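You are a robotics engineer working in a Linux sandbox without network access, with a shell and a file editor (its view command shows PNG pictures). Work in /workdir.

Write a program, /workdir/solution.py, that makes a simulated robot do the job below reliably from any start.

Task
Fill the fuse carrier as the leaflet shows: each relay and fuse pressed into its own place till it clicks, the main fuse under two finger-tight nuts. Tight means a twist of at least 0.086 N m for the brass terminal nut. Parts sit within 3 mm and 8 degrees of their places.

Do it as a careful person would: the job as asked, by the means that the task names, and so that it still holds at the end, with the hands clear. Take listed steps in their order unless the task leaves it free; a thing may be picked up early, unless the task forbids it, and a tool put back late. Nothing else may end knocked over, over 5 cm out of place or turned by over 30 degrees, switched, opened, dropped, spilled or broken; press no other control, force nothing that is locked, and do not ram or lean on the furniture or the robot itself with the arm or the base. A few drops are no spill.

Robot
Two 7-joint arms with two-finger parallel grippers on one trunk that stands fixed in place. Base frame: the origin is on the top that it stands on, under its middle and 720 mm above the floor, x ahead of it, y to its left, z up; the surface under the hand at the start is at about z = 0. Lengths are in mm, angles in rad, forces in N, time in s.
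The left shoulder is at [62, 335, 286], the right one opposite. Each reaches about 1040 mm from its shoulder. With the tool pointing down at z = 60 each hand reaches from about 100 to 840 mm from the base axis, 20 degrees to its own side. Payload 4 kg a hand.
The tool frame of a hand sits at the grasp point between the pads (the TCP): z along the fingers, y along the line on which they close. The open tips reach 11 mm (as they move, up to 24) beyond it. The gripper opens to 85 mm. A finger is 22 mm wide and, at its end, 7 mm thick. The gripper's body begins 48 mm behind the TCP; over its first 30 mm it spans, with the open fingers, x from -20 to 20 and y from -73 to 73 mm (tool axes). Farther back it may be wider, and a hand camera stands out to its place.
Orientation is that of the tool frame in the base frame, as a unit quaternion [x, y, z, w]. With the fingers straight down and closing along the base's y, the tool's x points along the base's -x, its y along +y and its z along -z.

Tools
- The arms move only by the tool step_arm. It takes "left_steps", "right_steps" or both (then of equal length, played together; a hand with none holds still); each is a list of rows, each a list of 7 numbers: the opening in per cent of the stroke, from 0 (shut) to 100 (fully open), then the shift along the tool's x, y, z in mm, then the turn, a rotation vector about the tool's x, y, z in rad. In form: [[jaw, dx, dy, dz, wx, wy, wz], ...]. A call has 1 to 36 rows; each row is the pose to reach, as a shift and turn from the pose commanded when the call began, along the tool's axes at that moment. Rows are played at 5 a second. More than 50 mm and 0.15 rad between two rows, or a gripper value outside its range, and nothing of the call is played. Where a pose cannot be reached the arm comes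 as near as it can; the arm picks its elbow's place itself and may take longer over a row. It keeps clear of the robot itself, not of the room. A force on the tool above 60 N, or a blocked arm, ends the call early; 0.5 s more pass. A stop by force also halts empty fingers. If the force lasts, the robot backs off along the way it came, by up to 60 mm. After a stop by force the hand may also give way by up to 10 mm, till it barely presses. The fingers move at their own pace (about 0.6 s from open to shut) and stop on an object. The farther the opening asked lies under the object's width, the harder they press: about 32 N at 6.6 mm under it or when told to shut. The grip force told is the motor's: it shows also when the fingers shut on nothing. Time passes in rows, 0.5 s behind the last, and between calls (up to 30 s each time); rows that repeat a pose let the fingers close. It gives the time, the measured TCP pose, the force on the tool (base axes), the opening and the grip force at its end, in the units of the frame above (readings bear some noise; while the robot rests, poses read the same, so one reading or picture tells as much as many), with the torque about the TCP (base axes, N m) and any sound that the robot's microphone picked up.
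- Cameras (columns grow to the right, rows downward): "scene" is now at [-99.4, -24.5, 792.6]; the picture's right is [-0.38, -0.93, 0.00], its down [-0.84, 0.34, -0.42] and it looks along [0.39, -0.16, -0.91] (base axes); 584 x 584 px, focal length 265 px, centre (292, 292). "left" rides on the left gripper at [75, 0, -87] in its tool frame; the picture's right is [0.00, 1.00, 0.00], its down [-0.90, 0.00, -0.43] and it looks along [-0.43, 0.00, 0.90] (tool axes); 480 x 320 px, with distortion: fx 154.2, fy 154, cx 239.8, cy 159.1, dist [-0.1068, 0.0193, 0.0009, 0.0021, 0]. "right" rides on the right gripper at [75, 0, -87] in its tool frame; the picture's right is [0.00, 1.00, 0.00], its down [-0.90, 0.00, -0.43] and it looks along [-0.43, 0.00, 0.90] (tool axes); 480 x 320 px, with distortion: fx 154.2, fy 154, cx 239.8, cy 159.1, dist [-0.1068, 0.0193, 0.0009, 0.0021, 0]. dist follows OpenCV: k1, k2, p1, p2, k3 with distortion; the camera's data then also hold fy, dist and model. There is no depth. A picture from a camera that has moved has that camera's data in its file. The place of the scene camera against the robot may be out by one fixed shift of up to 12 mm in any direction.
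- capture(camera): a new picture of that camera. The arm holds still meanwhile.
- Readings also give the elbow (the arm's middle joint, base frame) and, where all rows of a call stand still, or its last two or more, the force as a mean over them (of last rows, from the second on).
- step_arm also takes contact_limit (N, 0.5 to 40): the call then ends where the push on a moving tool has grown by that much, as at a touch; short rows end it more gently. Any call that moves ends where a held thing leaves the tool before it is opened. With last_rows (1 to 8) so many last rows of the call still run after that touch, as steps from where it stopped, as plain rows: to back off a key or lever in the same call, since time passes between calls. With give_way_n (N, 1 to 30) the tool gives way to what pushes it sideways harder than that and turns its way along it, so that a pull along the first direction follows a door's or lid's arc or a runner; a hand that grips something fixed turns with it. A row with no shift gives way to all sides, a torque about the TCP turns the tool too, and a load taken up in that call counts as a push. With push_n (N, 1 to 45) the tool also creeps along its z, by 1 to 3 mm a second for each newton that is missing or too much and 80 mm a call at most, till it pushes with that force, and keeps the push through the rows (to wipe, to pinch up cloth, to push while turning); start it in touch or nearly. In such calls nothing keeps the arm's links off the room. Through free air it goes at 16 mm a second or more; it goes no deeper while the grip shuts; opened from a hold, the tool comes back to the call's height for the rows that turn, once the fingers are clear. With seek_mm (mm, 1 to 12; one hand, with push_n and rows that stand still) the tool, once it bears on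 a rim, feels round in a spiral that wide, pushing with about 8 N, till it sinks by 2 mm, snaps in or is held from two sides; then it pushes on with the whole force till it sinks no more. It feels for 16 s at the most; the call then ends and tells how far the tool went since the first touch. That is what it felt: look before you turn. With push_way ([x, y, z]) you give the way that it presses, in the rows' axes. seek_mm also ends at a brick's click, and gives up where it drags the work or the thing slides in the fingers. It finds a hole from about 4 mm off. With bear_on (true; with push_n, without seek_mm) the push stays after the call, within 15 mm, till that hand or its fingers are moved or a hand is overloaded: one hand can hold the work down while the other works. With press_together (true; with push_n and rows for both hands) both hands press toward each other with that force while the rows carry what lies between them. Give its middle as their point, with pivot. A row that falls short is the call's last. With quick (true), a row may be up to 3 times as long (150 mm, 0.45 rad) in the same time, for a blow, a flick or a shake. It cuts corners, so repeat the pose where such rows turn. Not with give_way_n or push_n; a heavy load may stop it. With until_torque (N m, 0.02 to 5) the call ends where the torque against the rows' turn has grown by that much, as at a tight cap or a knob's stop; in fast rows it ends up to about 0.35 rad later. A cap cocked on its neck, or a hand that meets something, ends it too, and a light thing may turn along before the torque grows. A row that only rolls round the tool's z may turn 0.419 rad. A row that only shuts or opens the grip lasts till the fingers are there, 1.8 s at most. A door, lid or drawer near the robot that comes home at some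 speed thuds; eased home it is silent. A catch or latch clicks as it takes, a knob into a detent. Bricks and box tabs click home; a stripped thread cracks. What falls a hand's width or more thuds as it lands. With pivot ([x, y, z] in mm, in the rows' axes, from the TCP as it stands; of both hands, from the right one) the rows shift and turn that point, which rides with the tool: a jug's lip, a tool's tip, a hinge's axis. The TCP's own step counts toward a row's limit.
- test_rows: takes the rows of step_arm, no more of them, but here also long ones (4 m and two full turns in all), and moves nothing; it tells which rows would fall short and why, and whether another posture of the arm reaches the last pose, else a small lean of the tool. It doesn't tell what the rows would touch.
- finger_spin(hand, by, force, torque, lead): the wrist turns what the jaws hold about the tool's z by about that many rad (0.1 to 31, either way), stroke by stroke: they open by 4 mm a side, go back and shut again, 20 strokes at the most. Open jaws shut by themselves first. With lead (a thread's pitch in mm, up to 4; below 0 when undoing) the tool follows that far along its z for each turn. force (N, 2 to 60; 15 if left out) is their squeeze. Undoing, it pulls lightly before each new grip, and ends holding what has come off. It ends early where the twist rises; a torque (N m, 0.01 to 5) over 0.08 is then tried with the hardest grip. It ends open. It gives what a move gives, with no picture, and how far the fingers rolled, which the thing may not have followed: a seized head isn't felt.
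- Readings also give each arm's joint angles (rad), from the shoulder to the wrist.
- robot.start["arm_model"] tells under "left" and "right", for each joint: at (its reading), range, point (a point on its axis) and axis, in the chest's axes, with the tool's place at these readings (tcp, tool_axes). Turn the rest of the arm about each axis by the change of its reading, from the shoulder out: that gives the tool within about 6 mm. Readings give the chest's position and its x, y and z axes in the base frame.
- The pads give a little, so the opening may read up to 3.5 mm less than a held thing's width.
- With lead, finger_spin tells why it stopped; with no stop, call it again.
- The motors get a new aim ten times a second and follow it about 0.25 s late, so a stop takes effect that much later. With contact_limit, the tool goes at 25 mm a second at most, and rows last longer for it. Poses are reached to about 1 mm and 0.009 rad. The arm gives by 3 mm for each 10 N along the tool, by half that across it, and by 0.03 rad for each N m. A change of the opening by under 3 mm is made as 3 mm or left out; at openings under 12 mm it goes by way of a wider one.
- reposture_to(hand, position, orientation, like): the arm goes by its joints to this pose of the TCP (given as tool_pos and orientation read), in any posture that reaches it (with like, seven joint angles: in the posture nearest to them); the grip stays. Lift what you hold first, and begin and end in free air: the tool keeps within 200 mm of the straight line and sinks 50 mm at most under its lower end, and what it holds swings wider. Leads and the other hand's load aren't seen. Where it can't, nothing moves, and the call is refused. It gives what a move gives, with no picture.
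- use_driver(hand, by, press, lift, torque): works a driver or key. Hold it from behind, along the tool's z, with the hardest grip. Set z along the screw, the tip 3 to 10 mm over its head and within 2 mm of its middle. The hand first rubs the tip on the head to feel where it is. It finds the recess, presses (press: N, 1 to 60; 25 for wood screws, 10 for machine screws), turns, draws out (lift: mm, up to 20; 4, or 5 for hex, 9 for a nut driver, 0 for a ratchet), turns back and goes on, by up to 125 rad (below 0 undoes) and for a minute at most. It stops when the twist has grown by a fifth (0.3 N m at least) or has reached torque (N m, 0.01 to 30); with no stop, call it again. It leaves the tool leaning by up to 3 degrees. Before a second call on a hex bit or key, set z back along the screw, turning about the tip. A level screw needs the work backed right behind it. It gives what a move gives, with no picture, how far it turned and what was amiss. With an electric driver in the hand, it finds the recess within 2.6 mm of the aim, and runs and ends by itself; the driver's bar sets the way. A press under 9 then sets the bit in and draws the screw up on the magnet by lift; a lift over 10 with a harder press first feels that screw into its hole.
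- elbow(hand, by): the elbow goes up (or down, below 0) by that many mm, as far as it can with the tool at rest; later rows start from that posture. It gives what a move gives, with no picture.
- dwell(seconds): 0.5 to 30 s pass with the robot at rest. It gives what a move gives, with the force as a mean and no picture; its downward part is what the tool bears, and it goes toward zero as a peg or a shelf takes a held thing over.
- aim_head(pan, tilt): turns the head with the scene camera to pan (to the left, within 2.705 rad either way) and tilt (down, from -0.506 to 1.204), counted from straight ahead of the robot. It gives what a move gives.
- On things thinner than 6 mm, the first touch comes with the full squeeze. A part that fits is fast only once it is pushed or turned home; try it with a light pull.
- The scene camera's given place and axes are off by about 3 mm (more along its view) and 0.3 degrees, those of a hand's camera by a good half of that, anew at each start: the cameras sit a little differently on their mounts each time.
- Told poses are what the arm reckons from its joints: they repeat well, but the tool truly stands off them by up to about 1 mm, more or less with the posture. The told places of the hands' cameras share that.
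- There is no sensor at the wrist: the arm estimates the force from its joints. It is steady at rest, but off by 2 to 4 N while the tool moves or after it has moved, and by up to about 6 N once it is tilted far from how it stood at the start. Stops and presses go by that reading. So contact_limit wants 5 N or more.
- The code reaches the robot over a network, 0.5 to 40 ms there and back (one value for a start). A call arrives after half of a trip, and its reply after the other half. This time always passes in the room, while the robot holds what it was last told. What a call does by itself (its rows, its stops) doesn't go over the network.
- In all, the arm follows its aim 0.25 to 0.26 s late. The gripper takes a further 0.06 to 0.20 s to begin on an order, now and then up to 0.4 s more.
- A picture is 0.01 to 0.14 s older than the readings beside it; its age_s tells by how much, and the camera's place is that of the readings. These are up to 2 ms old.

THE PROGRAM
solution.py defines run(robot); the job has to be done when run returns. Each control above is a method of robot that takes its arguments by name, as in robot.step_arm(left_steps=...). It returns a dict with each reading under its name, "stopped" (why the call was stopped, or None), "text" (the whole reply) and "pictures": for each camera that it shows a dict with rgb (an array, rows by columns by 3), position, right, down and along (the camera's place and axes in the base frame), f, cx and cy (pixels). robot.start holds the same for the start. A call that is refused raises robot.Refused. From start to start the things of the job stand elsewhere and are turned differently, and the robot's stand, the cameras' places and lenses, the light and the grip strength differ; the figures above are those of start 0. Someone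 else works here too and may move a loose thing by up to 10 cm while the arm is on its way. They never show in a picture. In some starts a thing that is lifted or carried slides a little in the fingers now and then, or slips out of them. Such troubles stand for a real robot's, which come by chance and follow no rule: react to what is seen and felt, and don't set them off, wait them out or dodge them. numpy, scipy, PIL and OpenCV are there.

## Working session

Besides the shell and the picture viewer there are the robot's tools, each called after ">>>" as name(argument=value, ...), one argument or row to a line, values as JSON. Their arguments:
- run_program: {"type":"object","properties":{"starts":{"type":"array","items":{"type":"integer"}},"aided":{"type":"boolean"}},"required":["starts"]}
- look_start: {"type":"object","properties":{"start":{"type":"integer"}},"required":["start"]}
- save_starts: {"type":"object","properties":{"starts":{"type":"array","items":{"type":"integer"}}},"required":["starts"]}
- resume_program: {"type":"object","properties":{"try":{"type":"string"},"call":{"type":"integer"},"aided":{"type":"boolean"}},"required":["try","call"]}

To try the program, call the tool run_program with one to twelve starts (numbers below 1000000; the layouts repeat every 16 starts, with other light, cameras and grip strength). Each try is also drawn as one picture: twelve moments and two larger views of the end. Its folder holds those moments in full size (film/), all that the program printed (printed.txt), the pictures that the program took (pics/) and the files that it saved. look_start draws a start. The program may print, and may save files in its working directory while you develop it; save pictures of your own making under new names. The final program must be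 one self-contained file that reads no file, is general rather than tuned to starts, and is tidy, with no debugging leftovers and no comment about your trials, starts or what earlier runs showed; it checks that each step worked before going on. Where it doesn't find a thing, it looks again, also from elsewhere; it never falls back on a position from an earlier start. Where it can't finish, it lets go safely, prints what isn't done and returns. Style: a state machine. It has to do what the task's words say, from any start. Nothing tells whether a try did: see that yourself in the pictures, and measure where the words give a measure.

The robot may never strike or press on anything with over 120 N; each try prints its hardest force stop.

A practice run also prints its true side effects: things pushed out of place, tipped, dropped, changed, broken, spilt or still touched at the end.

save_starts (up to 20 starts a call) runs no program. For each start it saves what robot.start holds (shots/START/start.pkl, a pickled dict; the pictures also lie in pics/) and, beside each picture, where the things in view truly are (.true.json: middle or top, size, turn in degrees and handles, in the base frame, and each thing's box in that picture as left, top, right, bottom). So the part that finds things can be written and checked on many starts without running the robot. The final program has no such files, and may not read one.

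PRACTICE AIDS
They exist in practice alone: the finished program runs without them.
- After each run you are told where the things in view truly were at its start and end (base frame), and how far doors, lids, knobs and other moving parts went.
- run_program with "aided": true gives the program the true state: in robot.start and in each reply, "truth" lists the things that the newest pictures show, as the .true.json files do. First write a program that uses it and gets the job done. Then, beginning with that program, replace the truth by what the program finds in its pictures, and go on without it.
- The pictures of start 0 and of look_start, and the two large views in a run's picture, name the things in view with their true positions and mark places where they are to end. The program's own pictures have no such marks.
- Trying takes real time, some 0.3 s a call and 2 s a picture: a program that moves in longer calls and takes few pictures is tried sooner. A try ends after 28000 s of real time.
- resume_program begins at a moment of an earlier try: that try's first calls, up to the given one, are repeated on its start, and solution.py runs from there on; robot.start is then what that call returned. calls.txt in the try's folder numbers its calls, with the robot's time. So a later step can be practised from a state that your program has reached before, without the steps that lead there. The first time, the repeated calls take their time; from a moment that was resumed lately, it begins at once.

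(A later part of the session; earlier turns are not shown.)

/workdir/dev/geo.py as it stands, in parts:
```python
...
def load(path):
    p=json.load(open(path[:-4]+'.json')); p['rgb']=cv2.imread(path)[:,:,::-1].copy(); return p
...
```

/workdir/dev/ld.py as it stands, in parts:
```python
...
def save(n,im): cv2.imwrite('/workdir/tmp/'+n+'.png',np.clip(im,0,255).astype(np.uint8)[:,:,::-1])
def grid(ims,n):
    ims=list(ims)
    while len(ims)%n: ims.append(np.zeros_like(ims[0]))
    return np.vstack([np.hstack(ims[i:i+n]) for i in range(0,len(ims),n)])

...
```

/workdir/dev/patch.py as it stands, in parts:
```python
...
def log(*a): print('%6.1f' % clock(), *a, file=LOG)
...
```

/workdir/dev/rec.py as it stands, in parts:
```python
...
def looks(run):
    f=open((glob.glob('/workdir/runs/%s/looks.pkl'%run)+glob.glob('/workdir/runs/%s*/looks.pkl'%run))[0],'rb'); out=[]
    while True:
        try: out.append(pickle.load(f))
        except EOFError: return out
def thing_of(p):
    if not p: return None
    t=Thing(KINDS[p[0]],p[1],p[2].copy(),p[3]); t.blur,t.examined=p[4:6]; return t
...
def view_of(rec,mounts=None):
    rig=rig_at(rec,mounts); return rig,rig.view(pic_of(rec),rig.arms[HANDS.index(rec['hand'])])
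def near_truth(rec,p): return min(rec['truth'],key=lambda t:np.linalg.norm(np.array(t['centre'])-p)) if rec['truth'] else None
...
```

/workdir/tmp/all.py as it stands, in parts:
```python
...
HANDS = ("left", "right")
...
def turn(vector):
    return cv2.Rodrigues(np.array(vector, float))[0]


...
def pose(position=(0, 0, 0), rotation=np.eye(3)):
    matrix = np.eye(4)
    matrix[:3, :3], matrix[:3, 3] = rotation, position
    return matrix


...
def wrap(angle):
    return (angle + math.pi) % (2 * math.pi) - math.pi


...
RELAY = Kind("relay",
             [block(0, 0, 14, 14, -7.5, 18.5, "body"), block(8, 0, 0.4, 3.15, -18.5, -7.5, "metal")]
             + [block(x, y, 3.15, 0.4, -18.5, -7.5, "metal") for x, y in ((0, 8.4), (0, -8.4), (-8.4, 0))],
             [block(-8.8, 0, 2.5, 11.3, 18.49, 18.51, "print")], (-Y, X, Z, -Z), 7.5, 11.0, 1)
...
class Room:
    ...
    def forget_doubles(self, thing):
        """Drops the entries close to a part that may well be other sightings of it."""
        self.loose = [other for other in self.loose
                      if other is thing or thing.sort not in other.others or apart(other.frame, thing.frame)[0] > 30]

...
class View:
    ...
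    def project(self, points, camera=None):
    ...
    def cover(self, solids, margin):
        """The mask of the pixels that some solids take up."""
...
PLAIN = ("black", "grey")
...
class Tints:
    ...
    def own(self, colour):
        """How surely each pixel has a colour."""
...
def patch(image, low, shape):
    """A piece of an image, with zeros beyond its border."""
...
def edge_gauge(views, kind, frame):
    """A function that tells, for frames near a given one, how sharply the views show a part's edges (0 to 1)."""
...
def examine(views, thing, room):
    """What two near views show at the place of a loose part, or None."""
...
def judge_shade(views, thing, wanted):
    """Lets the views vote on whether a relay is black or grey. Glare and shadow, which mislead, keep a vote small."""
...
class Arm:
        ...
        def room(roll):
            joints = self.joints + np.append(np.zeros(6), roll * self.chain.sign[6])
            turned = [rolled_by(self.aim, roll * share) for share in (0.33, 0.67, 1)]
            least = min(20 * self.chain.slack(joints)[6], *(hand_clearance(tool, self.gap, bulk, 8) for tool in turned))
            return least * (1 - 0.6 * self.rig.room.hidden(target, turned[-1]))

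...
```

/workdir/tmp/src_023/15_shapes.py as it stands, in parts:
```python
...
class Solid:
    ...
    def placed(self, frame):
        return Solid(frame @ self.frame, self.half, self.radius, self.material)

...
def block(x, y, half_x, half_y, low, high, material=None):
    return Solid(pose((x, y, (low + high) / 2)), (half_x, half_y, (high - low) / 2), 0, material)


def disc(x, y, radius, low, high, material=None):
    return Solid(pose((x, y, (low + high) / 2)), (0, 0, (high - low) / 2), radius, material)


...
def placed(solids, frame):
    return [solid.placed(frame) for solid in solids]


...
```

View /workdir/tmp/b.png

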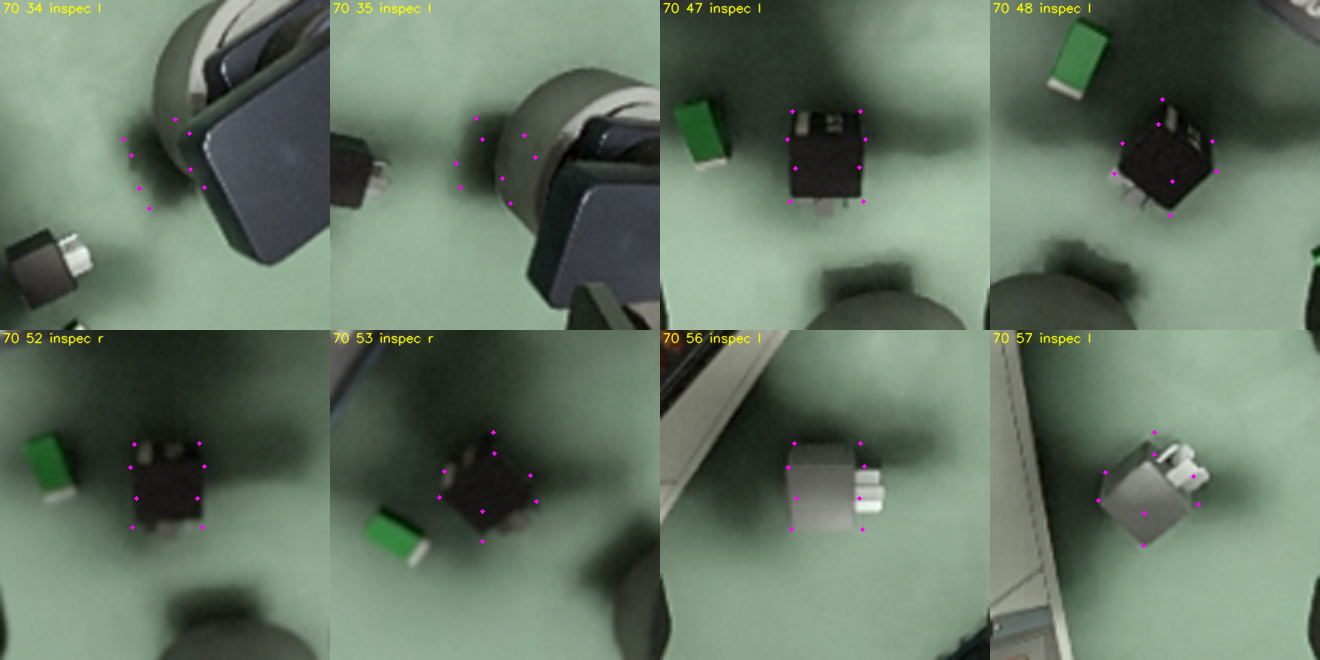

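View /workdir/tmp/a.png

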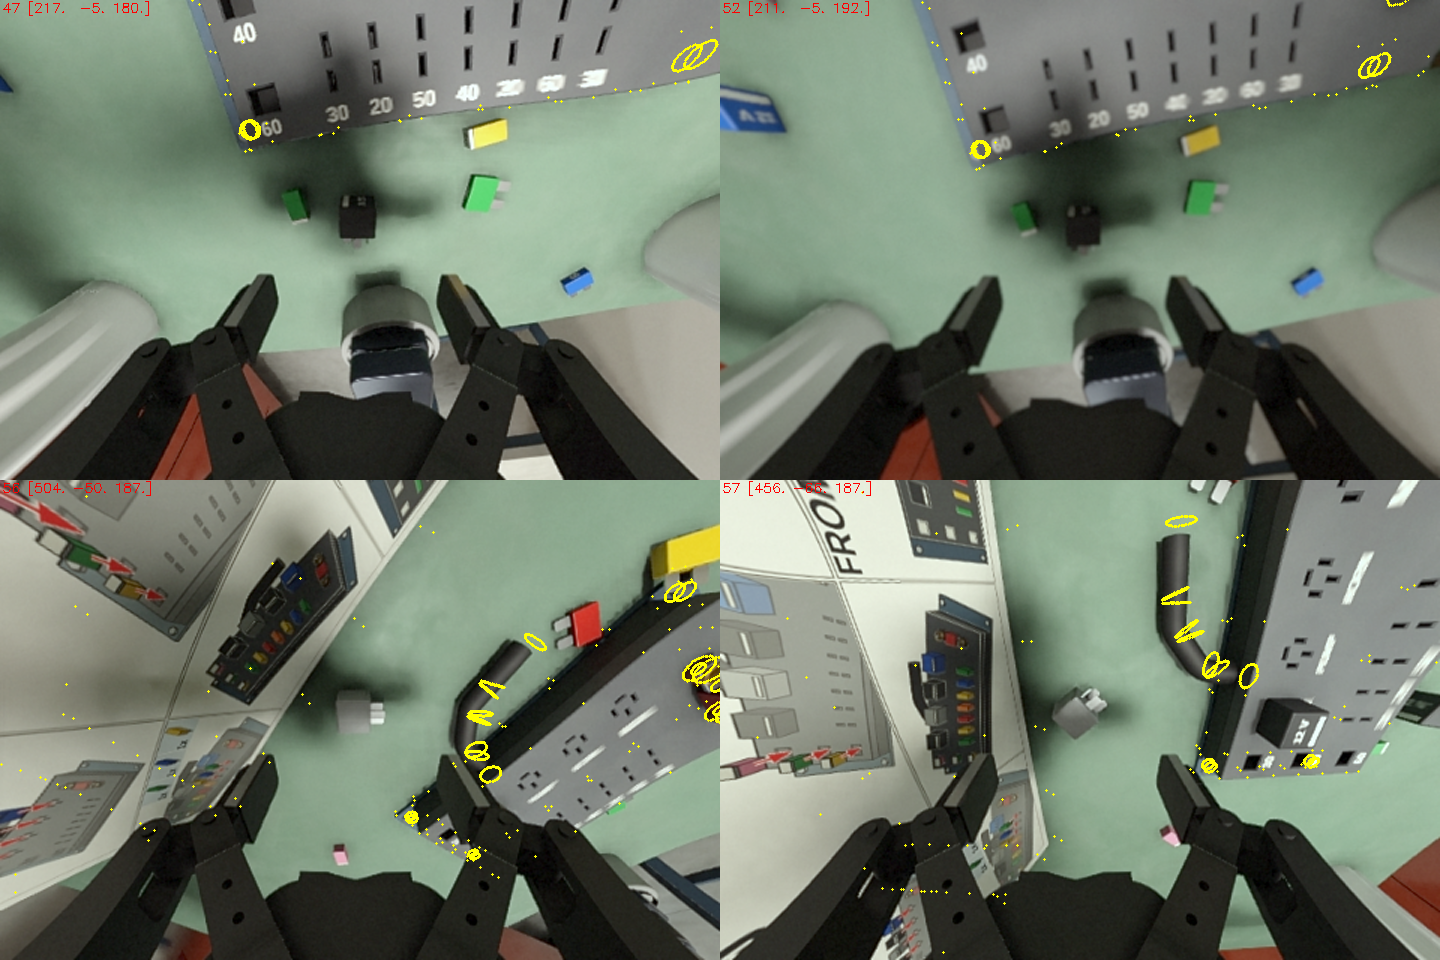

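```bash
cd /workdir; grep -l "shade" dev/*.py; cat dev/v5.py; cat src/25_room.py; python3 - <<'E'
exec(open('/workdir/dev/rec.py').read())
L=looks('023_start70'); r=L[56]; print(r.keys()); print([t for t in r['truth'] if 'relay' in t['name']][:2])
E
```

```text
dev/fake.py
exec(open('/workdir/dev/rec.py').read())
pairs,held=pickle.load(open('/workdir/tmp/set.pkl','rb'))
E=[];t0=time.time()
for a,b in pairs:
    rig,v0=view_of(a,a['mounts']); v1=view_of(b,a['mounts'])[1]; th=thing_of(a['thing'])
    th=min(rig.room.loose,key=lambda x:np.linalg.norm(x.middle-th.middle)); f=examine([v0,v1],th,rig.room); t=near_truth(a,th.middle)
    if not t: t=dict(name="?",centre=th.middle,tilt=90)
    if not f: print(a['run'],a['n'],'none',th.name,th.middle,t['name'],t['centre']); continue
    e=f.middle-t['centre']; tilt=np.degrees(np.arccos(f.frame[2,2])); E.append(e)
    if np.abs(e).max()>1.6 or t["name"]!="?" and true_kind(t["name"])!=f.sort or abs(tilt-t['tilt'])>7: print(a['run'],a['n'],f.name,'m%.2f'%f.merit,t['name'],t['centre'],e,'tilt %.0f'%tilt,t['tilt'])
E=np.array(E); print(len(E),'median abs',np.median(np.abs(E),axis=0).round(2).tolist(),'%.2f s each'%((time.time()-t0)/len(pairs)))
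# ---------------------------------------------------------------- what stands and lies about

class Thing:
    """A part that has been seen."""

    def __init__(self, kind, colour, frame, merit=0.0):
        self.kind, self.colour, self.frame = kind, colour, frame
        self.merit = merit          # how well the pictures bear it out, from 0 to 1
        self.weight = 0.0           # the same in pixels
        self.others = ()            # the other sorts that it might be
        self.blur = 0.0             # millimetres to a pixel in the best picture of it
        self.shade = 0.0            # of a relay: the votes for grey, less those for black
        self.examined = 0           # how often it was seen from close by and from two sides
        self.failures = 0           # tries to take it that came to nothing

    @property
    def middle(self):
        return self.frame[:3, 3]

    @property
    def top(self):
        """The point of its upper side that lies over the middle of its body."""
        middle, half = (self.kind.low + self.kind.high) / 2, (self.kind.high - self.kind.low) / 2
        return apply(self.frame, middle) + Z / (np.abs(self.frame[2, :3]) / half).max()

    @property
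    def sort(self):
        return self.kind, self.colour

    @property
    def name(self):
        return f"{self.colour} {self.kind.name}"

    def solids(self):
        return placed(self.kind.solids, self.frame)


class Room:
    """The bench and all that is known to be on it."""

    def __init__(self, shoulders):
        self.columns = [disc(x, y, radius, low, z + high) for x, y, z in shoulders
                        for radius, low, high in ((50, 0, 0), (62, z - 55, 60))]
        self.bench = None           # lowest and highest x and y
        self.carrier = self.leaflet = self.rack = None
        self.loose = []
        self.fitted = {}
        self.bumps = []             # where something unseen has stopped an arm

    def furniture(self):
        known = ((CARRIER + STUDS, self.carrier), (LEAFLET_STAND, self.leaflet), ([RACK], self.rack))
        return [solid for shape, frame in known if frame is not None for solid in placed(shape, frame)]

    def fixtures(self):
        return POST + self.columns + self.furniture()

    def berth(self):
        """The room to leave round the leaflet, which a touch would push away."""
        shape = [Solid(solid.frame, solid.half + 25) for solid in LEAFLET_STAND]
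        return [] if self.leaflet is None else placed(shape, self.leaflet)

    def bounds(self):
        """The top, and walls round the bench's far edge and its sides."""
        if self.leaflet is None:
            return [block(0, 0, 3000, 3000, -500, 0), block(1000, 0, 500, 3000, 0, 280)]
        (_, right), (far, left) = self.bench + [[12], [-12]]
        return [block(0, 0, 3000, 3000, -500, 0), block(far + 500, 0, 500, 3000, 0, 2000),
                block(0, right - 500, 3000, 500, 0, 2000), block(0, left + 500, 3000, 500, 0, 2000)]

    def fitted_solids(self):
        return [solid for thing in self.fitted.values() for solid in thing.solids()]

    def solids(self, but=None):
        loose = [solid for thing in self.loose if thing is not but for solid in thing.solids()]
        return self.bounds() + self.fixtures() + self.fitted_solids() + loose

    def wanted(self):
        """The sorts of the parts that aren't home yet."""
        return list(dict.fromkeys(line[:2] for step, line in enumerate(LEAFLET) if step not in self.fitted))

    def in_doubt(self, thing):
        """Whether a part is a relay that might still be either black or grey."""
        return (thing.colour in PLAIN and all((RELAY, colour) in self.wanted() for colour in PLAIN)
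                and abs(thing.shade) < 0.9 and thing.examined < 4)

    def forget_doubles(self, thing):
        """Drops the entries close to a part that may well be other sightings of it."""
        self.loose = [other for other in self.loose
                      if other is thing or thing.sort not in other.others or apart(other.frame, thing.frame)[0] > 30]

    def place(self, step):
        """The frame of a step's part when it is home."""
        kind, _, x, y = LEAFLET[step]
        return self.carrier @ pose((x, y, kind.seat))

    def hidden(self, target, tool):
        """How far the fixtures stand between a hand's camera and a part at a point, from 0 to 1."""
        eye = apply(tool, CAMERA_MOUNT[:3, 3])
        line = np.linspace(target + 30 * unit(eye - target), eye, 30)
        return float(ramp(Bulk(self.fixtures()).distance(line).min(), 14, 4))

    def on_bench(self, points, margin):
        flat = np.asarray(points)[..., :2]
        return ((flat > self.bench[0] + margin) & (flat < self.bench[1] - margin)).all(axis=-1)

    def tops(self):
        """The raised level faces that a part may lie on: their frames and half sizes."""
        faces = ((self.carrier, HOUSING.half[:2]), (self.rack, RACK.half[:2]))
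        return [(frame, half) for frame, half in faces if frame is not None]


dict_keys(['n', 'call', 'hand', 'state', 'step', 'truth', 'picture', 'readings', 'arms', 'room', 'thing'])
[{'name': 'black relay', 'centre': [313.0, 2.0, 50.0], 'size': [28.0, 28.0, 37.0], 'yaw': -90.0, 'tilt': 0, 'foot_top_z': [31.0, 68.0]}, {'name': 'grey relay', 'centre': [457.0, 7.0, 14.0], 'size': [28.0, 28.0, 37.0], 'yaw': -140.0, 'tilt': 90, 'foot_top_z': [0.0, 28.0]}]
```

```bash
cd /workdir; cat src/30_view.py src/55_search.py; du -sh runs/0{18,19,20,23}*/looks.pkl | awk '{print $1}' | tr '\n' ' '
```

```text
# ---------------------------------------------------------------- pictures

TOP_TONE = np.array([0.787, 1.0, 0.796], np.float32)    # the bench's top in white light


class View:
    """One picture with the place of its camera."""

    def __init__(self, picture, mount_error=np.eye(4)):
        axes = np.array([picture["right"], picture["down"], picture["along"]], float).T
        self.told = pose(picture["position"], Rotation.from_matrix(axes).as_matrix())
        self.camera = self.told @ mount_error
        self.rgb = picture["rgb"].astype(np.float32)
        self.focal = np.array([picture["f"], picture.get("fy", picture["f"])], float)
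        self.centre = np.array([picture["cx"], picture["cy"]], float)
        self.distortion = np.array(picture.get("dist", np.zeros(5)), float)
        self.free = np.ones(self.rgb.shape[:2], np.uint8)     # not hidden by the robot
        self.bare = self.free.copy()                          # nothing but the bench's top is expected
        self.rack = np.zeros_like(self.free)                  # the wooden rack is expected
        self.rack_top = self.rack.copy()                      # and surely its top
        self.tints = None

    @property
    def eye(self):
        return self.camera[:3, 3]

    def project(self, points, camera=None):
        camera = self.camera if camera is None else camera
        local = (np.asarray(points, float) - camera[:3, 3]) @ camera[:3, :3]
        depth = np.maximum(local[..., 2], 1e-3)
        x, y = np.clip(local[..., 0] / depth, -4, 4), np.clip(local[..., 1] / depth, -4, 4)
        k1, k2, p1, p2, k3 = self.distortion
        r2 = x * x + y * y
        gain = 1 + r2 * (k1 + r2 * (k2 + r2 * k3))
        return self.centre + self.focal * np.stack([x * gain + 2 * p1 * x * y + p2 * (r2 + 2 * x * x),
                                                    y * gain + p1 * (r2 + 2 * y * y) + 2 * p2 * x * y], axis=-1)

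    def hit(self, pixels, height):
        """Where the rays of pixels meet a level plane."""
        lens = np.array([[self.focal[0], 0, self.centre[0]], [0, self.focal[1], self.centre[1]], [0, 0, 1]])
        pixels = np.asarray(pixels, float)
        flat = cv2.undistortPointsIter(pixels.reshape(-1, 1, 2), lens, self.distortion, None, None, (3, 30, 1e-6))
        rays = np.c_[flat[:, 0], np.ones(len(flat))] @ self.camera[:3, :3].T
        points = self.eye + rays * ((height - self.eye[2]) / np.minimum(rays[:, 2:], -1e-3))
        return points.reshape(pixels.shape[:-1] + (3,))

    def scale(self, point):
        """Millimetres to a pixel at a point."""
        return np.linalg.norm(point - self.eye, axis=-1) / self.focal[0]

    def slant(self, point):
        """The angle from straight down at which a point is seen."""
        return np.arccos((self.eye[2] - point[..., 2]) / np.linalg.norm(self.eye - point, axis=-1))

    def sample(self, image, points, smooth=cv2.INTER_LINEAR):
        """An image's values at a two-dimensional array of points in space."""
        pixels = self.project(points).astype(np.float32)
        return cv2.remap(image, pixels[..., 0], pixels[..., 1], smooth)

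    def shows(self, points, mask=None):
        """Which points lie in the picture and aren't hidden."""
        points = np.asarray(points, float)
        pixels = self.project(points).round().astype(int)
        inside = ((pixels >= 0) & (pixels < self.free.shape[::-1])).all(axis=-1)
        inside &= (points - self.eye) @ self.camera[:3, 2] > 8
        pixels[~inside] = 0
        return inside & ((self.free if mask is None else mask)[pixels[..., 1], pixels[..., 0]] > 0)

    def cover(self, solids, margin):
        """The mask of the pixels that some solids take up."""
        mask = np.zeros_like(self.free)
        for solid in solids:
            corners = solid.corners(margin)
            low, high = np.split(corners, 2)
            cuts = np.linspace(0, 1, math.ceil(solid.half[2] / 25) + 2)[:, None, None]
            rings = low + cuts * (high - low)
            rings = rings[:, :, None] + np.arange(6)[:, None] / 6 * (np.roll(rings, 1, axis=1) - rings)[:, :, None]
            rings = rings.reshape(len(cuts), -1, 3)
            ahead = (rings - self.eye) @ self.camera[:3, 2] > 8
            pixels = np.clip(self.project(rings), -3000, 3000).round().astype(np.int32)
            for i in range(len(cuts) - 1):
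                outline = pixels[i:i + 2][ahead[i:i + 2]]
                if len(outline) > 2:
                    cv2.fillConvexPoly(mask, cv2.convexHull(outline), 1)
        return mask

    def balance(self, region, colour):
        """Takes out the colour cast by the bench's top, which most of a region shows, and gives the top's colour.

        That colour from an earlier picture, if there is one, serves where little of the top shows.
        """
        pixels = self.rgb[region > 0] if region.any() else self.rgb[0]
        if colour is None:
            lead = np.log(pixels + 4) @ (-1, 2, -1)
            colour = np.median(pixels[lead >= np.median(lead)], axis=0) + 0.1
        top = pixels[greenness(pixels * TOP_TONE * colour[1] / colour) > 0.08]
        colour = np.median(top, axis=0) + 0.1 if len(top) > 8000 else colour
        self.rgb *= TOP_TONE * colour[1] / colour
        return colour

    def expect(self, room, behind):
        """Notes where the bare top should show; behind are further solids that hide it, but no part."""
        height, width = self.free.shape
        pixels = np.stack(np.meshgrid(np.arange(2, width, 4), np.arange(2, height, 4)), axis=-1)
        on_top = room.on_bench(self.hit(pixels, 0), 8).astype(np.uint8)
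        self.bare = cv2.resize(on_top, (width, height), interpolation=cv2.INTER_NEAREST)
        self.bare &= self.free & (1 - self.cover(room.furniture() + room.fitted_solids() + behind, 2.5))
        if room.rack is not None:
            self.rack = self.cover(placed([RACK], room.rack), 4)
            self.rack_top = self.cover([block(0, 0, *RACK.half[:2] - 6, 0, 0).placed(room.rack)], 0) & self.free
            self.rack_top &= 1 - self.cover(placed([HOUSING], room.carrier) + room.fitted_solids() + behind, 2.5)


def level_grid(frame, xs, ys):
    """Points of a frame's xy plane; rows go with x, columns with y."""
    x, y = np.meshgrid(xs, ys, indexing="ij")
    return apply(frame, np.stack([x, y, np.zeros_like(x)], axis=-1))


def soft_box(offsets, half, blur):
    return 0.5 * (np.tanh((offsets + half) / blur) - np.tanh((offsets - half) / blur))


def ramp(values, low, high):
    return np.clip((values - low) / (high - low), 0, 1)


def greenness(rgb):
    return (rgb[..., 1] - np.maximum(rgb[..., 0], rgb[..., 2])) / (rgb[..., 1] + 8)


def climb(score, start, steps, rounds):
    """Pattern search for the greatest score; the steps are halved once in each round."""
    best, steps = np.array(start, float), np.array(steps, float)
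    top = score(best)
    for _ in range(rounds):
        for _ in range(12):
            before = top
            for step in np.diag(steps):
                for trial in (best + step, best - step):
                    value = score(trial)
                    if value > top:
                        best, top = trial, value
                        break
            if top == before:
                break
        steps /= 2
    return best, top


# ---------------------------------------------------------------- searching the bench

class Search:
    """How likely each place on the bench still is to hold a part that hasn't been seen."""

    def __init__(self, room):
        self.room = room
        self.places = level_grid(pose(Z * 5), np.arange(0, room.bench[1, 0], 20), np.arange(*room.bench[:, 1], 20))
        x, y, _ = np.moveaxis(apply(inverse(room.leaflet), self.places), -1, 0)
        self.open = ((x < -10) | (np.abs(y) > 240)) & (Bulk(POST + room.columns).distance(self.places) > 10)
        x, y, _ = np.moveaxis(self.places - room.carrier[:3, 3], -1, 0)
        self.usual = (soft_box(x, 290, 30) * soft_box(y, 470, 30) + 0.02) * self.open
        self.doubt = self.usual.copy()

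    def around(self, point, spread):
        return np.exp(-0.5 * ((self.places - point)[..., :2] ** 2).sum(axis=-1) / spread ** 2)

    def note(self, view):
        """Takes in what a view shows."""
        take_stock(view, self.room)
        raised = Bulk(self.room.furniture()).distance(self.places) < 4
        seen = sees_well(view, self.places) & (raised | view.shows(self.places, view.bare))
        self.doubt *= np.where(seen, 0.05 + 0.35 * ramp(view.scale(self.places), 1.6, 2.9), 1)

    def miss(self, point, weight=1.0):
        """Notes that a part has gone from a place."""
        near = self.open * (self.around(point, 60) + 0.2 * self.around(point, 160))
        self.doubt += weight * (near + 0.01 * self.usual)

    def target(self):
        """The place to look at next, and from how far."""
        weight = cv2.GaussianBlur(self.doubt, (0, 0), 3.5) * self.open
        place = self.places[np.unravel_index(weight.argmax(), weight.shape)]
        self.doubt *= 1 - 0.6 * self.around(place, 70)
        return place + 20 * Z, 190 + 90 * float(ramp(weight.max(), 0.1, 0.4))


30M 70M 32M 31M 64M 30M 29M 34M 28M 64M 82M 49M 5.1M 3.9M 4.7M 4.5M 4.7M 5.3M 5.3M 37M 26M 40M 37M 28M 21M 29M 28M 40M 35M 38M 64M 32M 31M 47M 29M 30M 33M 31M 27M 31M 28M 32M 72M 
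```

```bash
cd /workdir; cat dev/mkset.py | head -20; cat > dev/a1.py <<'E'
# collects inspect pairs of plain relays, and all looks in which a plain relay lies in view
exec(open('/workdir/dev/rec.py').read())
pairs=[];singles=[]
for f in sorted(glob.glob('/workdir/runs/0*/looks.pkl')):
    run=f.split('/')[-2]
    if run<'018': continue
    try: L=looks(run)
    except Exception as e: print(run,e); continue
    if not L or not L[0].get('truth'): continue
    i=0; n=0
    while i<len(L)-1:
        a,b=L[i],L[i+1]
        if a['state']=='inspect' and b['state']=='inspect' and a['thing'] and b['call']-a['call']<=2:
            if a['thing'][1] in PLAIN: a['run']=b['run']=run; pairs.append((a,b))
            i+=2
        else: i+=1
    for r in L:
        if r['state'] in('find','calibrate') and r['room'][3] is not None and any(t['name'] in('black relay','grey relay') and t['centre'][2]<30 and np.linalg.norm(np.array(t['centre'])-r['picture']['position'])<330 for t in r['truth']) and n<8:
            r['run']=run; singles.append(r); n+=1
print(len(pairs),len(singles))
pickle.dump((pairs,singles),open('/workdir/tmp/plain.pkl','wb'))
E
python3 dev/a1.py; cat > dev/a2.py <<'E'
exec(open('/workdir/dev/rec.py').read())
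import sys
pairs,_=pickle.load(open('/workdir/tmp/plain.pkl','rb'))
k,m=int(sys.argv[1]),int(sys.argv[2])
for i,(a,b) in list(enumerate(pairs))[k::m]:
    rig,v0=view_of(a); v1=view_of(b)[1]; th=thing_of(a['thing'])
    th=min(rig.room.loose,key=lambda x:np.linalg.norm(x.middle-th.middle)); rig.room.forget_doubles(th); f=examine([v0,v1],th,rig.room)
    tr={str(t['centre']):t for t in a['truth']+b['truth']}.values()
    t=min(tr,key=lambda t:np.linalg.norm(np.array(t['centre'])-th.middle),default=dict(name='?',centre=[0,0,0],tilt=0))
    d=np.linalg.norm(t['centre']-th.middle); real='relay' in t['name'] and d<35
    head='%3d %s %3d %-11s d%3.0f'%(i,a['run'].replace('start',''),a['n'],t['name'][:11],d)
    if not f: print(head,'none','BAD' if real and d<20 else ''); continue
    e=f.middle-t['centre']; tilt=np.degrees(np.arccos(f.frame[2,2]))
    sh=edge_gauge([v0,v1],f.kind,f.frame)(f.frame)
    if f.colour in PLAIN: judge_shade([v0,v1],f,[(RELAY,c) for c in PLAIN])
    ok=np.abs(e).max()<2.5 and abs(tilt-t['tilt'])<15
    if ok and t['tilt']>45: ok=abs(wrap(2*(np.arctan2(f.frame[1,2],f.frame[0,2])-np.radians(t['yaw']))))<0.4
    print(head,'%-11s m%.2f edge %.2f shade %5.2f'%(f.name,f.merit,sh,f.shade),e.round(0),'' if ok else 'BAD','' if f.name==t['name'] else 'COLOUR')
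E
(python3 dev/a2.py 0 2 > tmp/a2_0.txt &  python3 dev/a2.py 1 2 > tmp/a2_1.txt; wait); sort -n tmp/a2_?.txt > tmp/a2_old.txt; wc -l tmp/a2_old.txt; grep "BAD\|COLOUR\|none" tmp/a2_old.txt
```

```text
# collects inspect pairs and held looks of some runs, with fresh calibration
exec(open('/workdir/dev/rec.py').read())
import sys
pairs,held=[],[]
for run in sorted(sum((glob.glob('/workdir/runs/%s_start*'%r) for r in sys.argv[1:]),[])):
    name=run.split('/')[-1]; f=open(run+'/looks.pkl','rb'); L=[]
    while True:
        try: L.append(pickle.load(f))
        except EOFError: break
    if not L or not L[-1]['truth'] and not L[-2]['truth']: continue
    mounts,_=recalibrated(L); i=6
    for r in L: r['mounts']=mounts; r['run']=name
    while i<len(L):
        r=L[i]; two=i+1<len(L) and L[i+1]['state']==r['state']
        if r['state']=='inspect' and two: pairs.append((r,L[i+1])); i+=1
        elif r['state']=='hand_over' and two: held.append((r,L[i+1])); i+=1
        elif any(a[2] for a in r['arms']): held.append((r,))
        i+=1
pickle.dump((pairs,held),open('/workdir/tmp/set.pkl','wb')); print(len(pairs),len(held))
197 233
197 tmp/a2_old.txt
  2 018_19  31 grey relay  d 55 none 
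  4 018_25  28 blue relay  d 82 none 
  6 018_25  40 black relay d 12 black relay m0.66 edge 0.42 shade -0.29 [-0.  8. -5.] BAD 
 10 018_25 137 grey relay  d 59 none 
 11 018_25 171 grey relay  d 63 none 
 12 018_25 324 grey relay  d 78 none 
 16 018_26  41 black relay d  1 black relay m0.89 edge 0.29 shade -2.00 [ 2. -6.  0.] BAD 
 17 018_26  43 black relay d  1 grey relay  m0.91 edge 0.51 shade  0.02 [1. 0. 0.]  COLOUR
 18 018_26  45 grey relay  d 59 none 
 19 018_26  50 black relay d  1 black relay m0.90 edge 0.30 shade -2.00 [ 2. -3.  0.] BAD 
 31 018_29  34 grey relay  d 61 none 
 32 018_29  36 black relay d 10 grey relay  m0.90 edge 0.48 shade  0.00 [1. 0. 0.]  COLOUR
 33 018_29  38 black relay d 51 none 
 43 018_31  34 grey relay  d 61 none 
 44 018_31  36 grey relay  d 64 none 
 48 018_33  31 grey relay  d 59 none 
 54 018_38 141 black relay d 10 none BAD
 55 018_38 143 black relay d 11 none BAD
 57 018_38 152 grey relay  d  7 black relay m0.79 edge 0.28 shade -0.22 [5. 1. 0.] BAD COLOUR
 58 018_38 154 black relay d  0 black relay m0.98 edge 0.28 shade -2.00 [ 4. -4.  0.] BAD 
 59 018_38 165 grey relay  d  5 grey relay  m0.89 edge 0.28 shade  0.00 [5. 4. 0.] BAD 
 60 018_38 167 grey relay  d  9 grey relay  m0.87 edge 0.48 shade  2.00 [ 0. -0.  0.] BAD 
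 61 018_38 174 black relay d  4 black relay m0.97 edge 0.40 shade -2.00 [11. -1.  0.] BAD 
 62 018_40  17 blue blade  d 36 none 
 68 020_120  17 blue blade  d 38 none 
 73 020_120  36 grey relay  d 23 none 
 74 020_120  38 grey relay  d 15 grey relay  m1.00 edge 0.25 shade  0.04 [13. -3.  0.] BAD 
 75 020_120  40 grey relay  d 13 grey relay  m0.98 edge 0.37 shade  0.07 [0. 1. 0.] BAD 
 76 020_120  42 grey relay  d  1 grey relay  m0.99 edge 0.24 shade  0.65 [11. -4.  0.] BAD 
 77 020_120  44 grey relay  d 13 grey relay  m0.97 edge 0.38 shade  0.11 [0. 1. 0.] BAD 
 85 020_41  46 grey relay  d 60 none 
 90 020_44  20 black relay d  1 none BAD
 94 020_44  38 black relay d 16 black relay m0.91 edge 0.35 shade -1.00 [-6. -2.  0.] BAD 
 95 020_44  40 black relay d 49 none 
 96 020_44  42 black relay d  1 black relay m0.79 edge 0.55 shade -0.99 [ 2. -1.  0.] BAD 
114 020_52  36 black relay d  7 black relay m0.81 edge 0.28 shade -2.00 [-1.  4.  0.] BAD 
118 020_53  21 grey relay  d  1 grey relay  m0.70 edge 0.37 shade  0.69 [0. 2. 2.] BAD 
131 022_43   6 black relay d 77 none 
138 023_51  34 grey relay  d 57 none 
149 023_61  20 orange blad d117 none 
153 023_62  24 black relay d 57 none 
161 023_63  36 grey relay  d 58 none 
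166 023_65  17 yellow blad d 95 none 
173 023_68  22 yellow cart d130 none 
181 023_70  34 black relay d 73 black relay m0.70 edge 0.37 shade  0.00 [-80. -13.   4.] BAD 
182 023_70  36 black relay d 81 black relay m0.69 edge 0.37 shade  0.00 [-90. -18.   1.] BAD 
183 023_70  38 black relay d 91 none 
185 023_70  47 black relay d  1 black relay m1.01 edge 0.11 shade -2.00 [26.  9.  0.] BAD 
186 023_70  52 black relay d  1 black relay m1.02 edge 0.22 shade -2.00 [14. -1.  3.] BAD 
187 023_70  56 grey relay  d  6 black relay m0.73 edge 0.43 shade -1.51 [-1.  1. -1.]  COLOUR
189 023_70 206 red blade f d 40 none 
190 023_70 208 yellow blad d415 none 
192 023_70 218 grey relay  d  1 black relay m0.63 edge 0.26 shade -0.23 [ 3.  0. -0.] BAD COLOUR
194 023_70 224 black relay d  8 black relay m0.72 edge 0.11 shade -2.00 [ 41. -38.  11.] BAD 
195 023_70 226 black relay d  1 black relay m1.04 edge 0.23 shade -2.00 [8. 5. 0.] BAD 
196 023_70 341 grey relay  d  1 black relay m0.82 edge 0.38 shade -0.60 [-1. -8. -5.] BAD COLOUR
```

```bash
cd /workdir; cat > dev/a3.py <<'E'
# crops of pairs: a3.py mode i i i
exec(open('/workdir/dev/rec.py').read())
import sys
pairs,_=pickle.load(open('/workdir/tmp/plain.pkl','rb'))
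ims=[];N=80;K=2
for i in map(int,sys.argv[2:]):
    a,b=pairs[i]; th=thing_of(a['thing'])
    for r in (a,b):
        rig,v=view_of(r); c=v.project(th.middle).round().astype(int)-N//2
        im=patch(v.rgb,c,np.array((N,N))); im=255*(im/im.max())**0.6
        if sys.argv[1]=='sat':
            g=im.mean(axis=2,keepdims=True); im=g+4*(cv2.GaussianBlur(im,(0,0),1)-cv2.GaussianBlur(g,(0,0),1)[...,None])
        im=cv2.resize(im,None,fx=K,fy=K,interpolation=cv2.INTER_CUBIC).clip(0,255).astype(np.uint8)
        cv2.putText(im,'%d'%i,(2,12),0,.42,(255,255,0),1,cv2.LINE_AA); ims.append(im)
save('a',grid(ims,8))
E
python3 dev/a3.py sat 6 16 17 19 32 54 57 58 59 61 74 76 90 94 96 114 118 181 185 186 187 192 195 196
```

```text
(no output)
```

View /workdir/tmp/a.png

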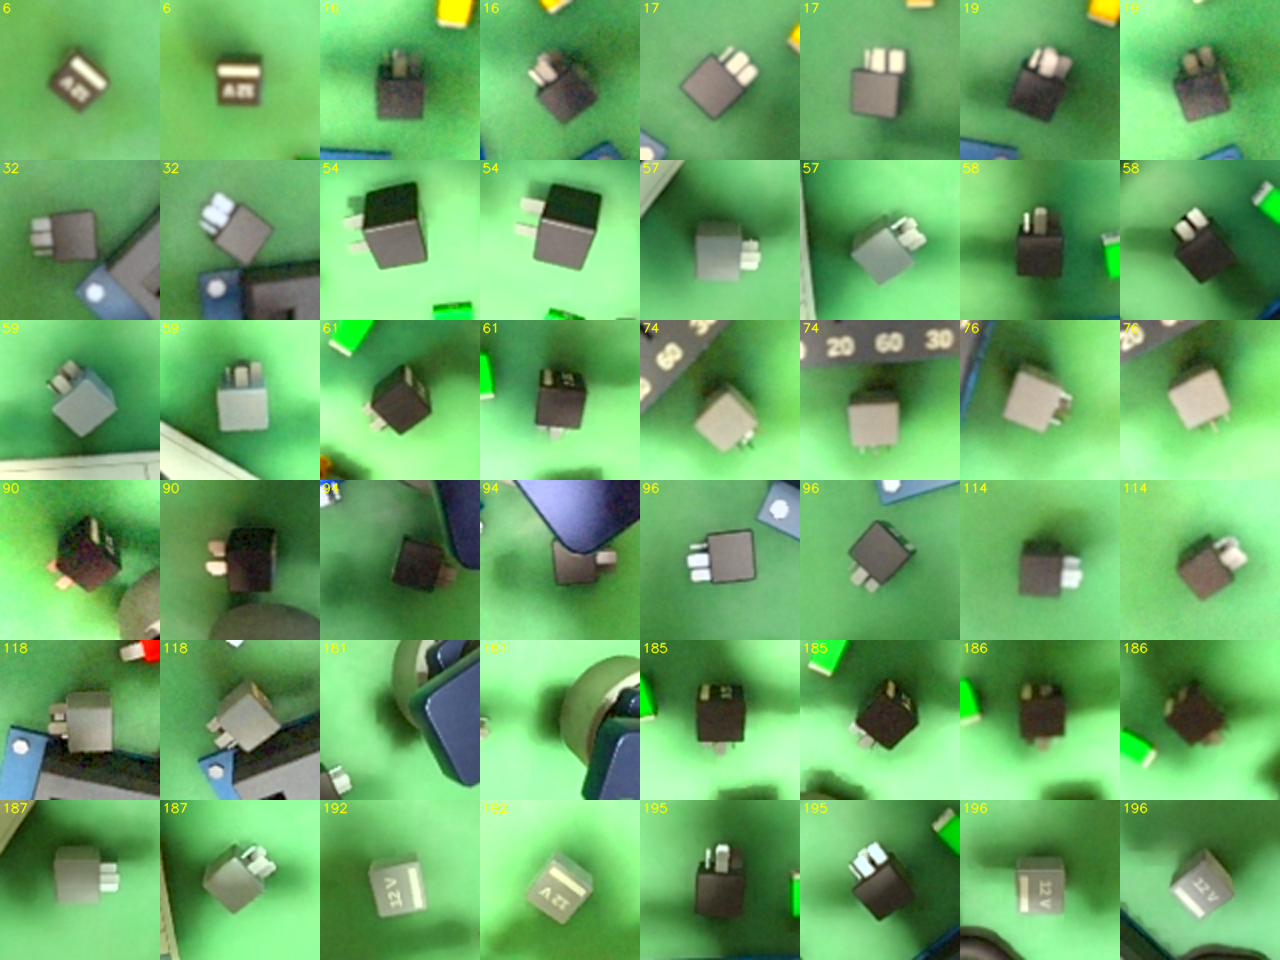

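```bash
cd /workdir; sed -n 40,96p src/15_shapes.py; cat > dev/a4.py <<'E'
exec(open('/workdir/dev/rec.py').read())
pairs,singles=pickle.load(open('/workdir/tmp/plain.pkl','rb'))
out=[]
for i,p in enumerate(pairs):
  for r in p:
    th=thing_of(p[0]['thing']); t=near_truth(r,th.middle)
    if not t or t['name'] not in('black relay','grey relay') or abs(t['tilt']-90)>3 or t['centre'][2]>15 or np.linalg.norm(t['centre']-th.middle)>30: continue
    rig,v=view_of(r)
    F=pose(t['centre'],turn(Z*np.radians(t['yaw'])))
    inner=v.cover([block(0,0,4,11.5,-12,12).placed(F)],0); outer=v.cover([block(0,0,19,14,-14,14).placed(F)],2.5); ring=v.cover([block(0,0,45,45,-14,14).placed(F)],0)&(1-outer)&v.bare
    for o in r['truth']:
        if o is not t: ring&=1-v.cover([disc(*o['centre'][:2],24,0,o['foot_top_z'][1])],0)
    c=v.project(F[:3,3]).round().astype(int)-50; f=lambda a:patch(a.astype(np.float32),c,np.array((100,100)))
    tl=rig.arms[HANDS.index(r['hand'])].top_colour[1]
    out.append(dict(i=i,run=r['run'],name=t['name'],rgb=f(v.rgb),top=tl,inner=f(inner&v.free)>0,ring=f(ring)>0,light=f(v.tints.light),own=f(v.tints.own('black'))))
pickle.dump(out,open('/workdir/tmp/px.pkl','wb')); print(len(out))
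E
python3 dev/a4.py; cat > dev/a5.py <<'E'
import pickle,numpy as np,cv2
D=pickle.load(open('/workdir/tmp/px.pkl','rb'))
bins=[0,.05,.08,.12,.17,.25,.35,.5,.7,1,1.4,3]
R={'black relay':[], 'grey relay':[], 'ring':[]}
for d in D:
    s=cv2.GaussianBlur(d['rgb'],(0,0),0.8)+0.5; g=np.log(s)@np.array([-.5,1,-.5])/0.234
    R[d['name']].append(np.c_[d['light'][d['inner']],g[d['inner']]]); R['ring'].append(np.c_[d['light'][d['ring']],g[d['ring']]])
for k,v in R.items():
    v=np.vstack(v); print(k)
    for a,b in zip(bins,bins[1:]):
        m=(v[:,0]>=a)&(v[:,0]<b)
        if m.sum()>20: print('  %.2f-%.2f n %7d'%(a,b,m.sum()),np.percentile(v[m,1],[1,5,25,50,75,95,99]).round(2))
E
python3 dev/a5.py
```

```text
    """Many solids, for distance queries."""

    def __init__(self, solids):
        self.solids = solids
        frames = np.array([solid.frame for solid in solids]).reshape(-1, 4, 4)
        self.axes = frames[:, :3, :3].transpose(1, 2, 0).astype(np.float32)
        self.origins = np.einsum("bi,bij->jb", frames[:, :3, 3], frames[:, :3, :3]).astype(np.float32)
        self.halves = np.array([solid.half for solid in solids], np.float32).reshape(-1, 3).T
        self.radii = np.array([solid.radius for solid in solids], np.float32)

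    def distances(self, points, which=slice(None)):
        """A table of the distances from points to solids."""
        points, axes = np.reshape(points, (-1, 3)).astype(np.float32), self.axes[:, :, which]
        local = (points @ axes.reshape(3, -1)).reshape(len(points), 3, axes.shape[2])
        out = np.maximum(np.abs(local - self.origins[:, which]) - self.halves[:, which], 0) ** 2
        return np.sqrt(np.maximum(np.sqrt(out[:, 0] + out[:, 1]) - self.radii[which], 0) ** 2 + out[:, 2])

    def distance(self, points):
        """Each point's distance from the nearest solid; zero inside one."""
        return self.distances(points).min(axis=1, initial=1e4).reshape(np.shape(points)[:-1])

    def near(self, point, reach):
        return Bulk([solid for solid, far in zip(self.solids, self.distances(point)[0]) if far < reach])


class Kind:
    """A sort of part. Its frame sits in the middle of its outer box, turned as in the carrier."""

    def __init__(self, name, solids, marks, rests, seat, entry, symmetry):
        self.name, self.solids = name, solids
        self.marks = marks          # flat patches on it: holes and print
        self.rests = rests          # the directions that may point up when it lies; the likeliest comes first
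        self.seat = seat            # height of its middle over the carrier's top when it is home
        self.entry = entry          # how far it sinks from the rim of its place
        self.symmetry = symmetry    # how many turns about z fit the place
        self.corners = np.vstack([solid.corners() for solid in solids])
        core = np.vstack([solid.corners() for solid in solids if solid.material != "metal"])
        self.low, self.high = core.min(axis=0), core.max(axis=0)


MAIN = Kind("main fuse",
            [block(0, 0, 12.7, 9.5, -6.5, 6.5, "body")]
            + [block(x, 0, 10.8, 8, -3.3, -1.8, "metal") for x in (-23.5, 23.5)],
            [disc(x, 0, 4.6, -3.3, -1.8, "hole") for x in (-25.4, 25.4)], (Z, Y), 8.6, 16.2, 2)
NUT = Kind("nut", [disc(0, 0, 7.1, -3.5, 5.5, "body"), disc(0, 0, 8.5, -5.5, -3.5, "body")],
           [disc(0, 0, 3.8, z - 0.01, z + 0.01, "hole") for z in (-5.5, 5.5)], (Z, X), 12.6, 5.5, 4)
RELAY = Kind("relay",
             [block(0, 0, 14, 14, -7.5, 18.5, "body"), block(8, 0, 0.4, 3.15, -18.5, -7.5, "metal")]
             + [block(x, y, 3.15, 0.4, -18.5, -7.5, "metal") for x, y in ((0, 8.4), (0, -8.4), (-8.4, 0))],
             [block(-8.8, 0, 2.5, 11.3, 18.49, 18.51, "print")], (-Y, X, Z, -Z), 7.5, 11.0, 1)
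CARTRIDGE = Kind("cartridge fuse", [block(0, 0, 6, 7, -13.5, 11.3, "body"), block(0, 0, 6, 7, 11.3, 13.5, "cap")],
                 [], (X, Y, Z, -Z), -1.0, 14.5, 2)
BLADE = Kind("blade fuse",
             [block(0, 0, 14.6, 4.5, -4.5, 17.1, "body")]
             + [block(x, 0, 4, 0.4, -17.1, -4.5, "metal") for x in (-8, 8)], [], (-Y, X, Z, -Z), 4.5, 12.6, 2)

# The leaflet's steps in their order: kind, colour and place (x ahead, y to the left) on the carrier.
320
black relay
  0.00-0.05 n     210 [-0.36  0.03  0.55  0.95  1.46  2.16  2.71]
  0.05-0.08 n     831 [-0.76 -0.18  0.37  0.86  1.23  1.72  1.96]
  0.08-0.12 n    2273 [-0.53 -0.2   0.07  0.26  0.7   1.35  1.71]
  0.12-0.17 n    2829 [-0.45 -0.18  0.07  0.3   0.72  1.33  1.59]
  0.17-0.25 n    6197 [-0.36 -0.19  0.    0.15  0.42  1.06  1.36]
  0.25-0.35 n   12995 [-0.28 -0.18 -0.04  0.06  0.19  0.72  1.14]
  0.35-0.50 n   16197 [-0.24 -0.15 -0.04  0.03  0.13  0.33  0.79]
  0.50-0.70 n    7036 [-0.2  -0.12 -0.04  0.02  0.09  0.21  0.35]
  0.70-1.00 n    5985 [-0.15 -0.09 -0.02  0.04  0.08  0.17  0.24]
  1.00-1.40 n    2231 [-0.07 -0.04 -0.01  0.03  0.07  0.17  0.23]
  1.40-3.00 n     430 [-0.1  -0.05 -0.01  0.04  0.1   0.22  0.27]
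grey relay
  0.17-0.25 n      62 [0.22 0.26 0.31 0.41 0.63 0.9  1.11]
  0.25-0.35 n     364 [0.11 0.19 0.34 0.52 0.71 0.97 1.28]
  0.35-0.50 n     900 [0.01 0.14 0.28 0.43 0.62 0.85 1.03]
  0.50-0.70 n    1574 [-0.06  0.08  0.2   0.31  0.44  0.71  0.92]
  0.70-1.00 n    2975 [-0.05  0.    0.12  0.19  0.26  0.41  0.63]
  1.00-1.40 n   11227 [-0.07 -0.02  0.04  0.1   0.16  0.24  0.32]
  1.40-3.00 n   13976 [-0.04 -0.02  0.04  0.08  0.14  0.2   0.24]
ring
  0.00-0.05 n      88 [0.3  0.4  0.8  1.13 1.4  2.17 2.37]
  0.05-0.08 n     317 [-0.21  0.22  0.6   0.87  1.19  1.57  2.09]
  0.08-0.12 n    1216 [-0.17  0.09  0.49  0.86  1.23  1.75  1.95]
  0.12-0.17 n    2955 [-0.13  0.04  0.89  1.4   1.59  1.73  1.86]
  0.17-0.25 n    8210 [-0.    0.88  1.34  1.48  1.58  1.72  1.82]
  0.25-0.35 n   13817 [0.91 1.09 1.34 1.46 1.56 1.68 1.76]
  0.35-0.50 n   40090 [0.96 1.09 1.28 1.38 1.46 1.58 1.67]
  0.50-0.70 n  110071 [0.97 1.07 1.2  1.29 1.37 1.48 1.55]
  0.70-1.00 n  666780 [0.83 0.91 1.03 1.13 1.23 1.35 1.43]
  1.00-1.40 n  509710 [0.72 0.79 0.88 0.95 1.01 1.14 1.24]
  1.40-3.00 n      36 [0.13 0.17 0.25 0.27 0.34 0.42 0.45]
```

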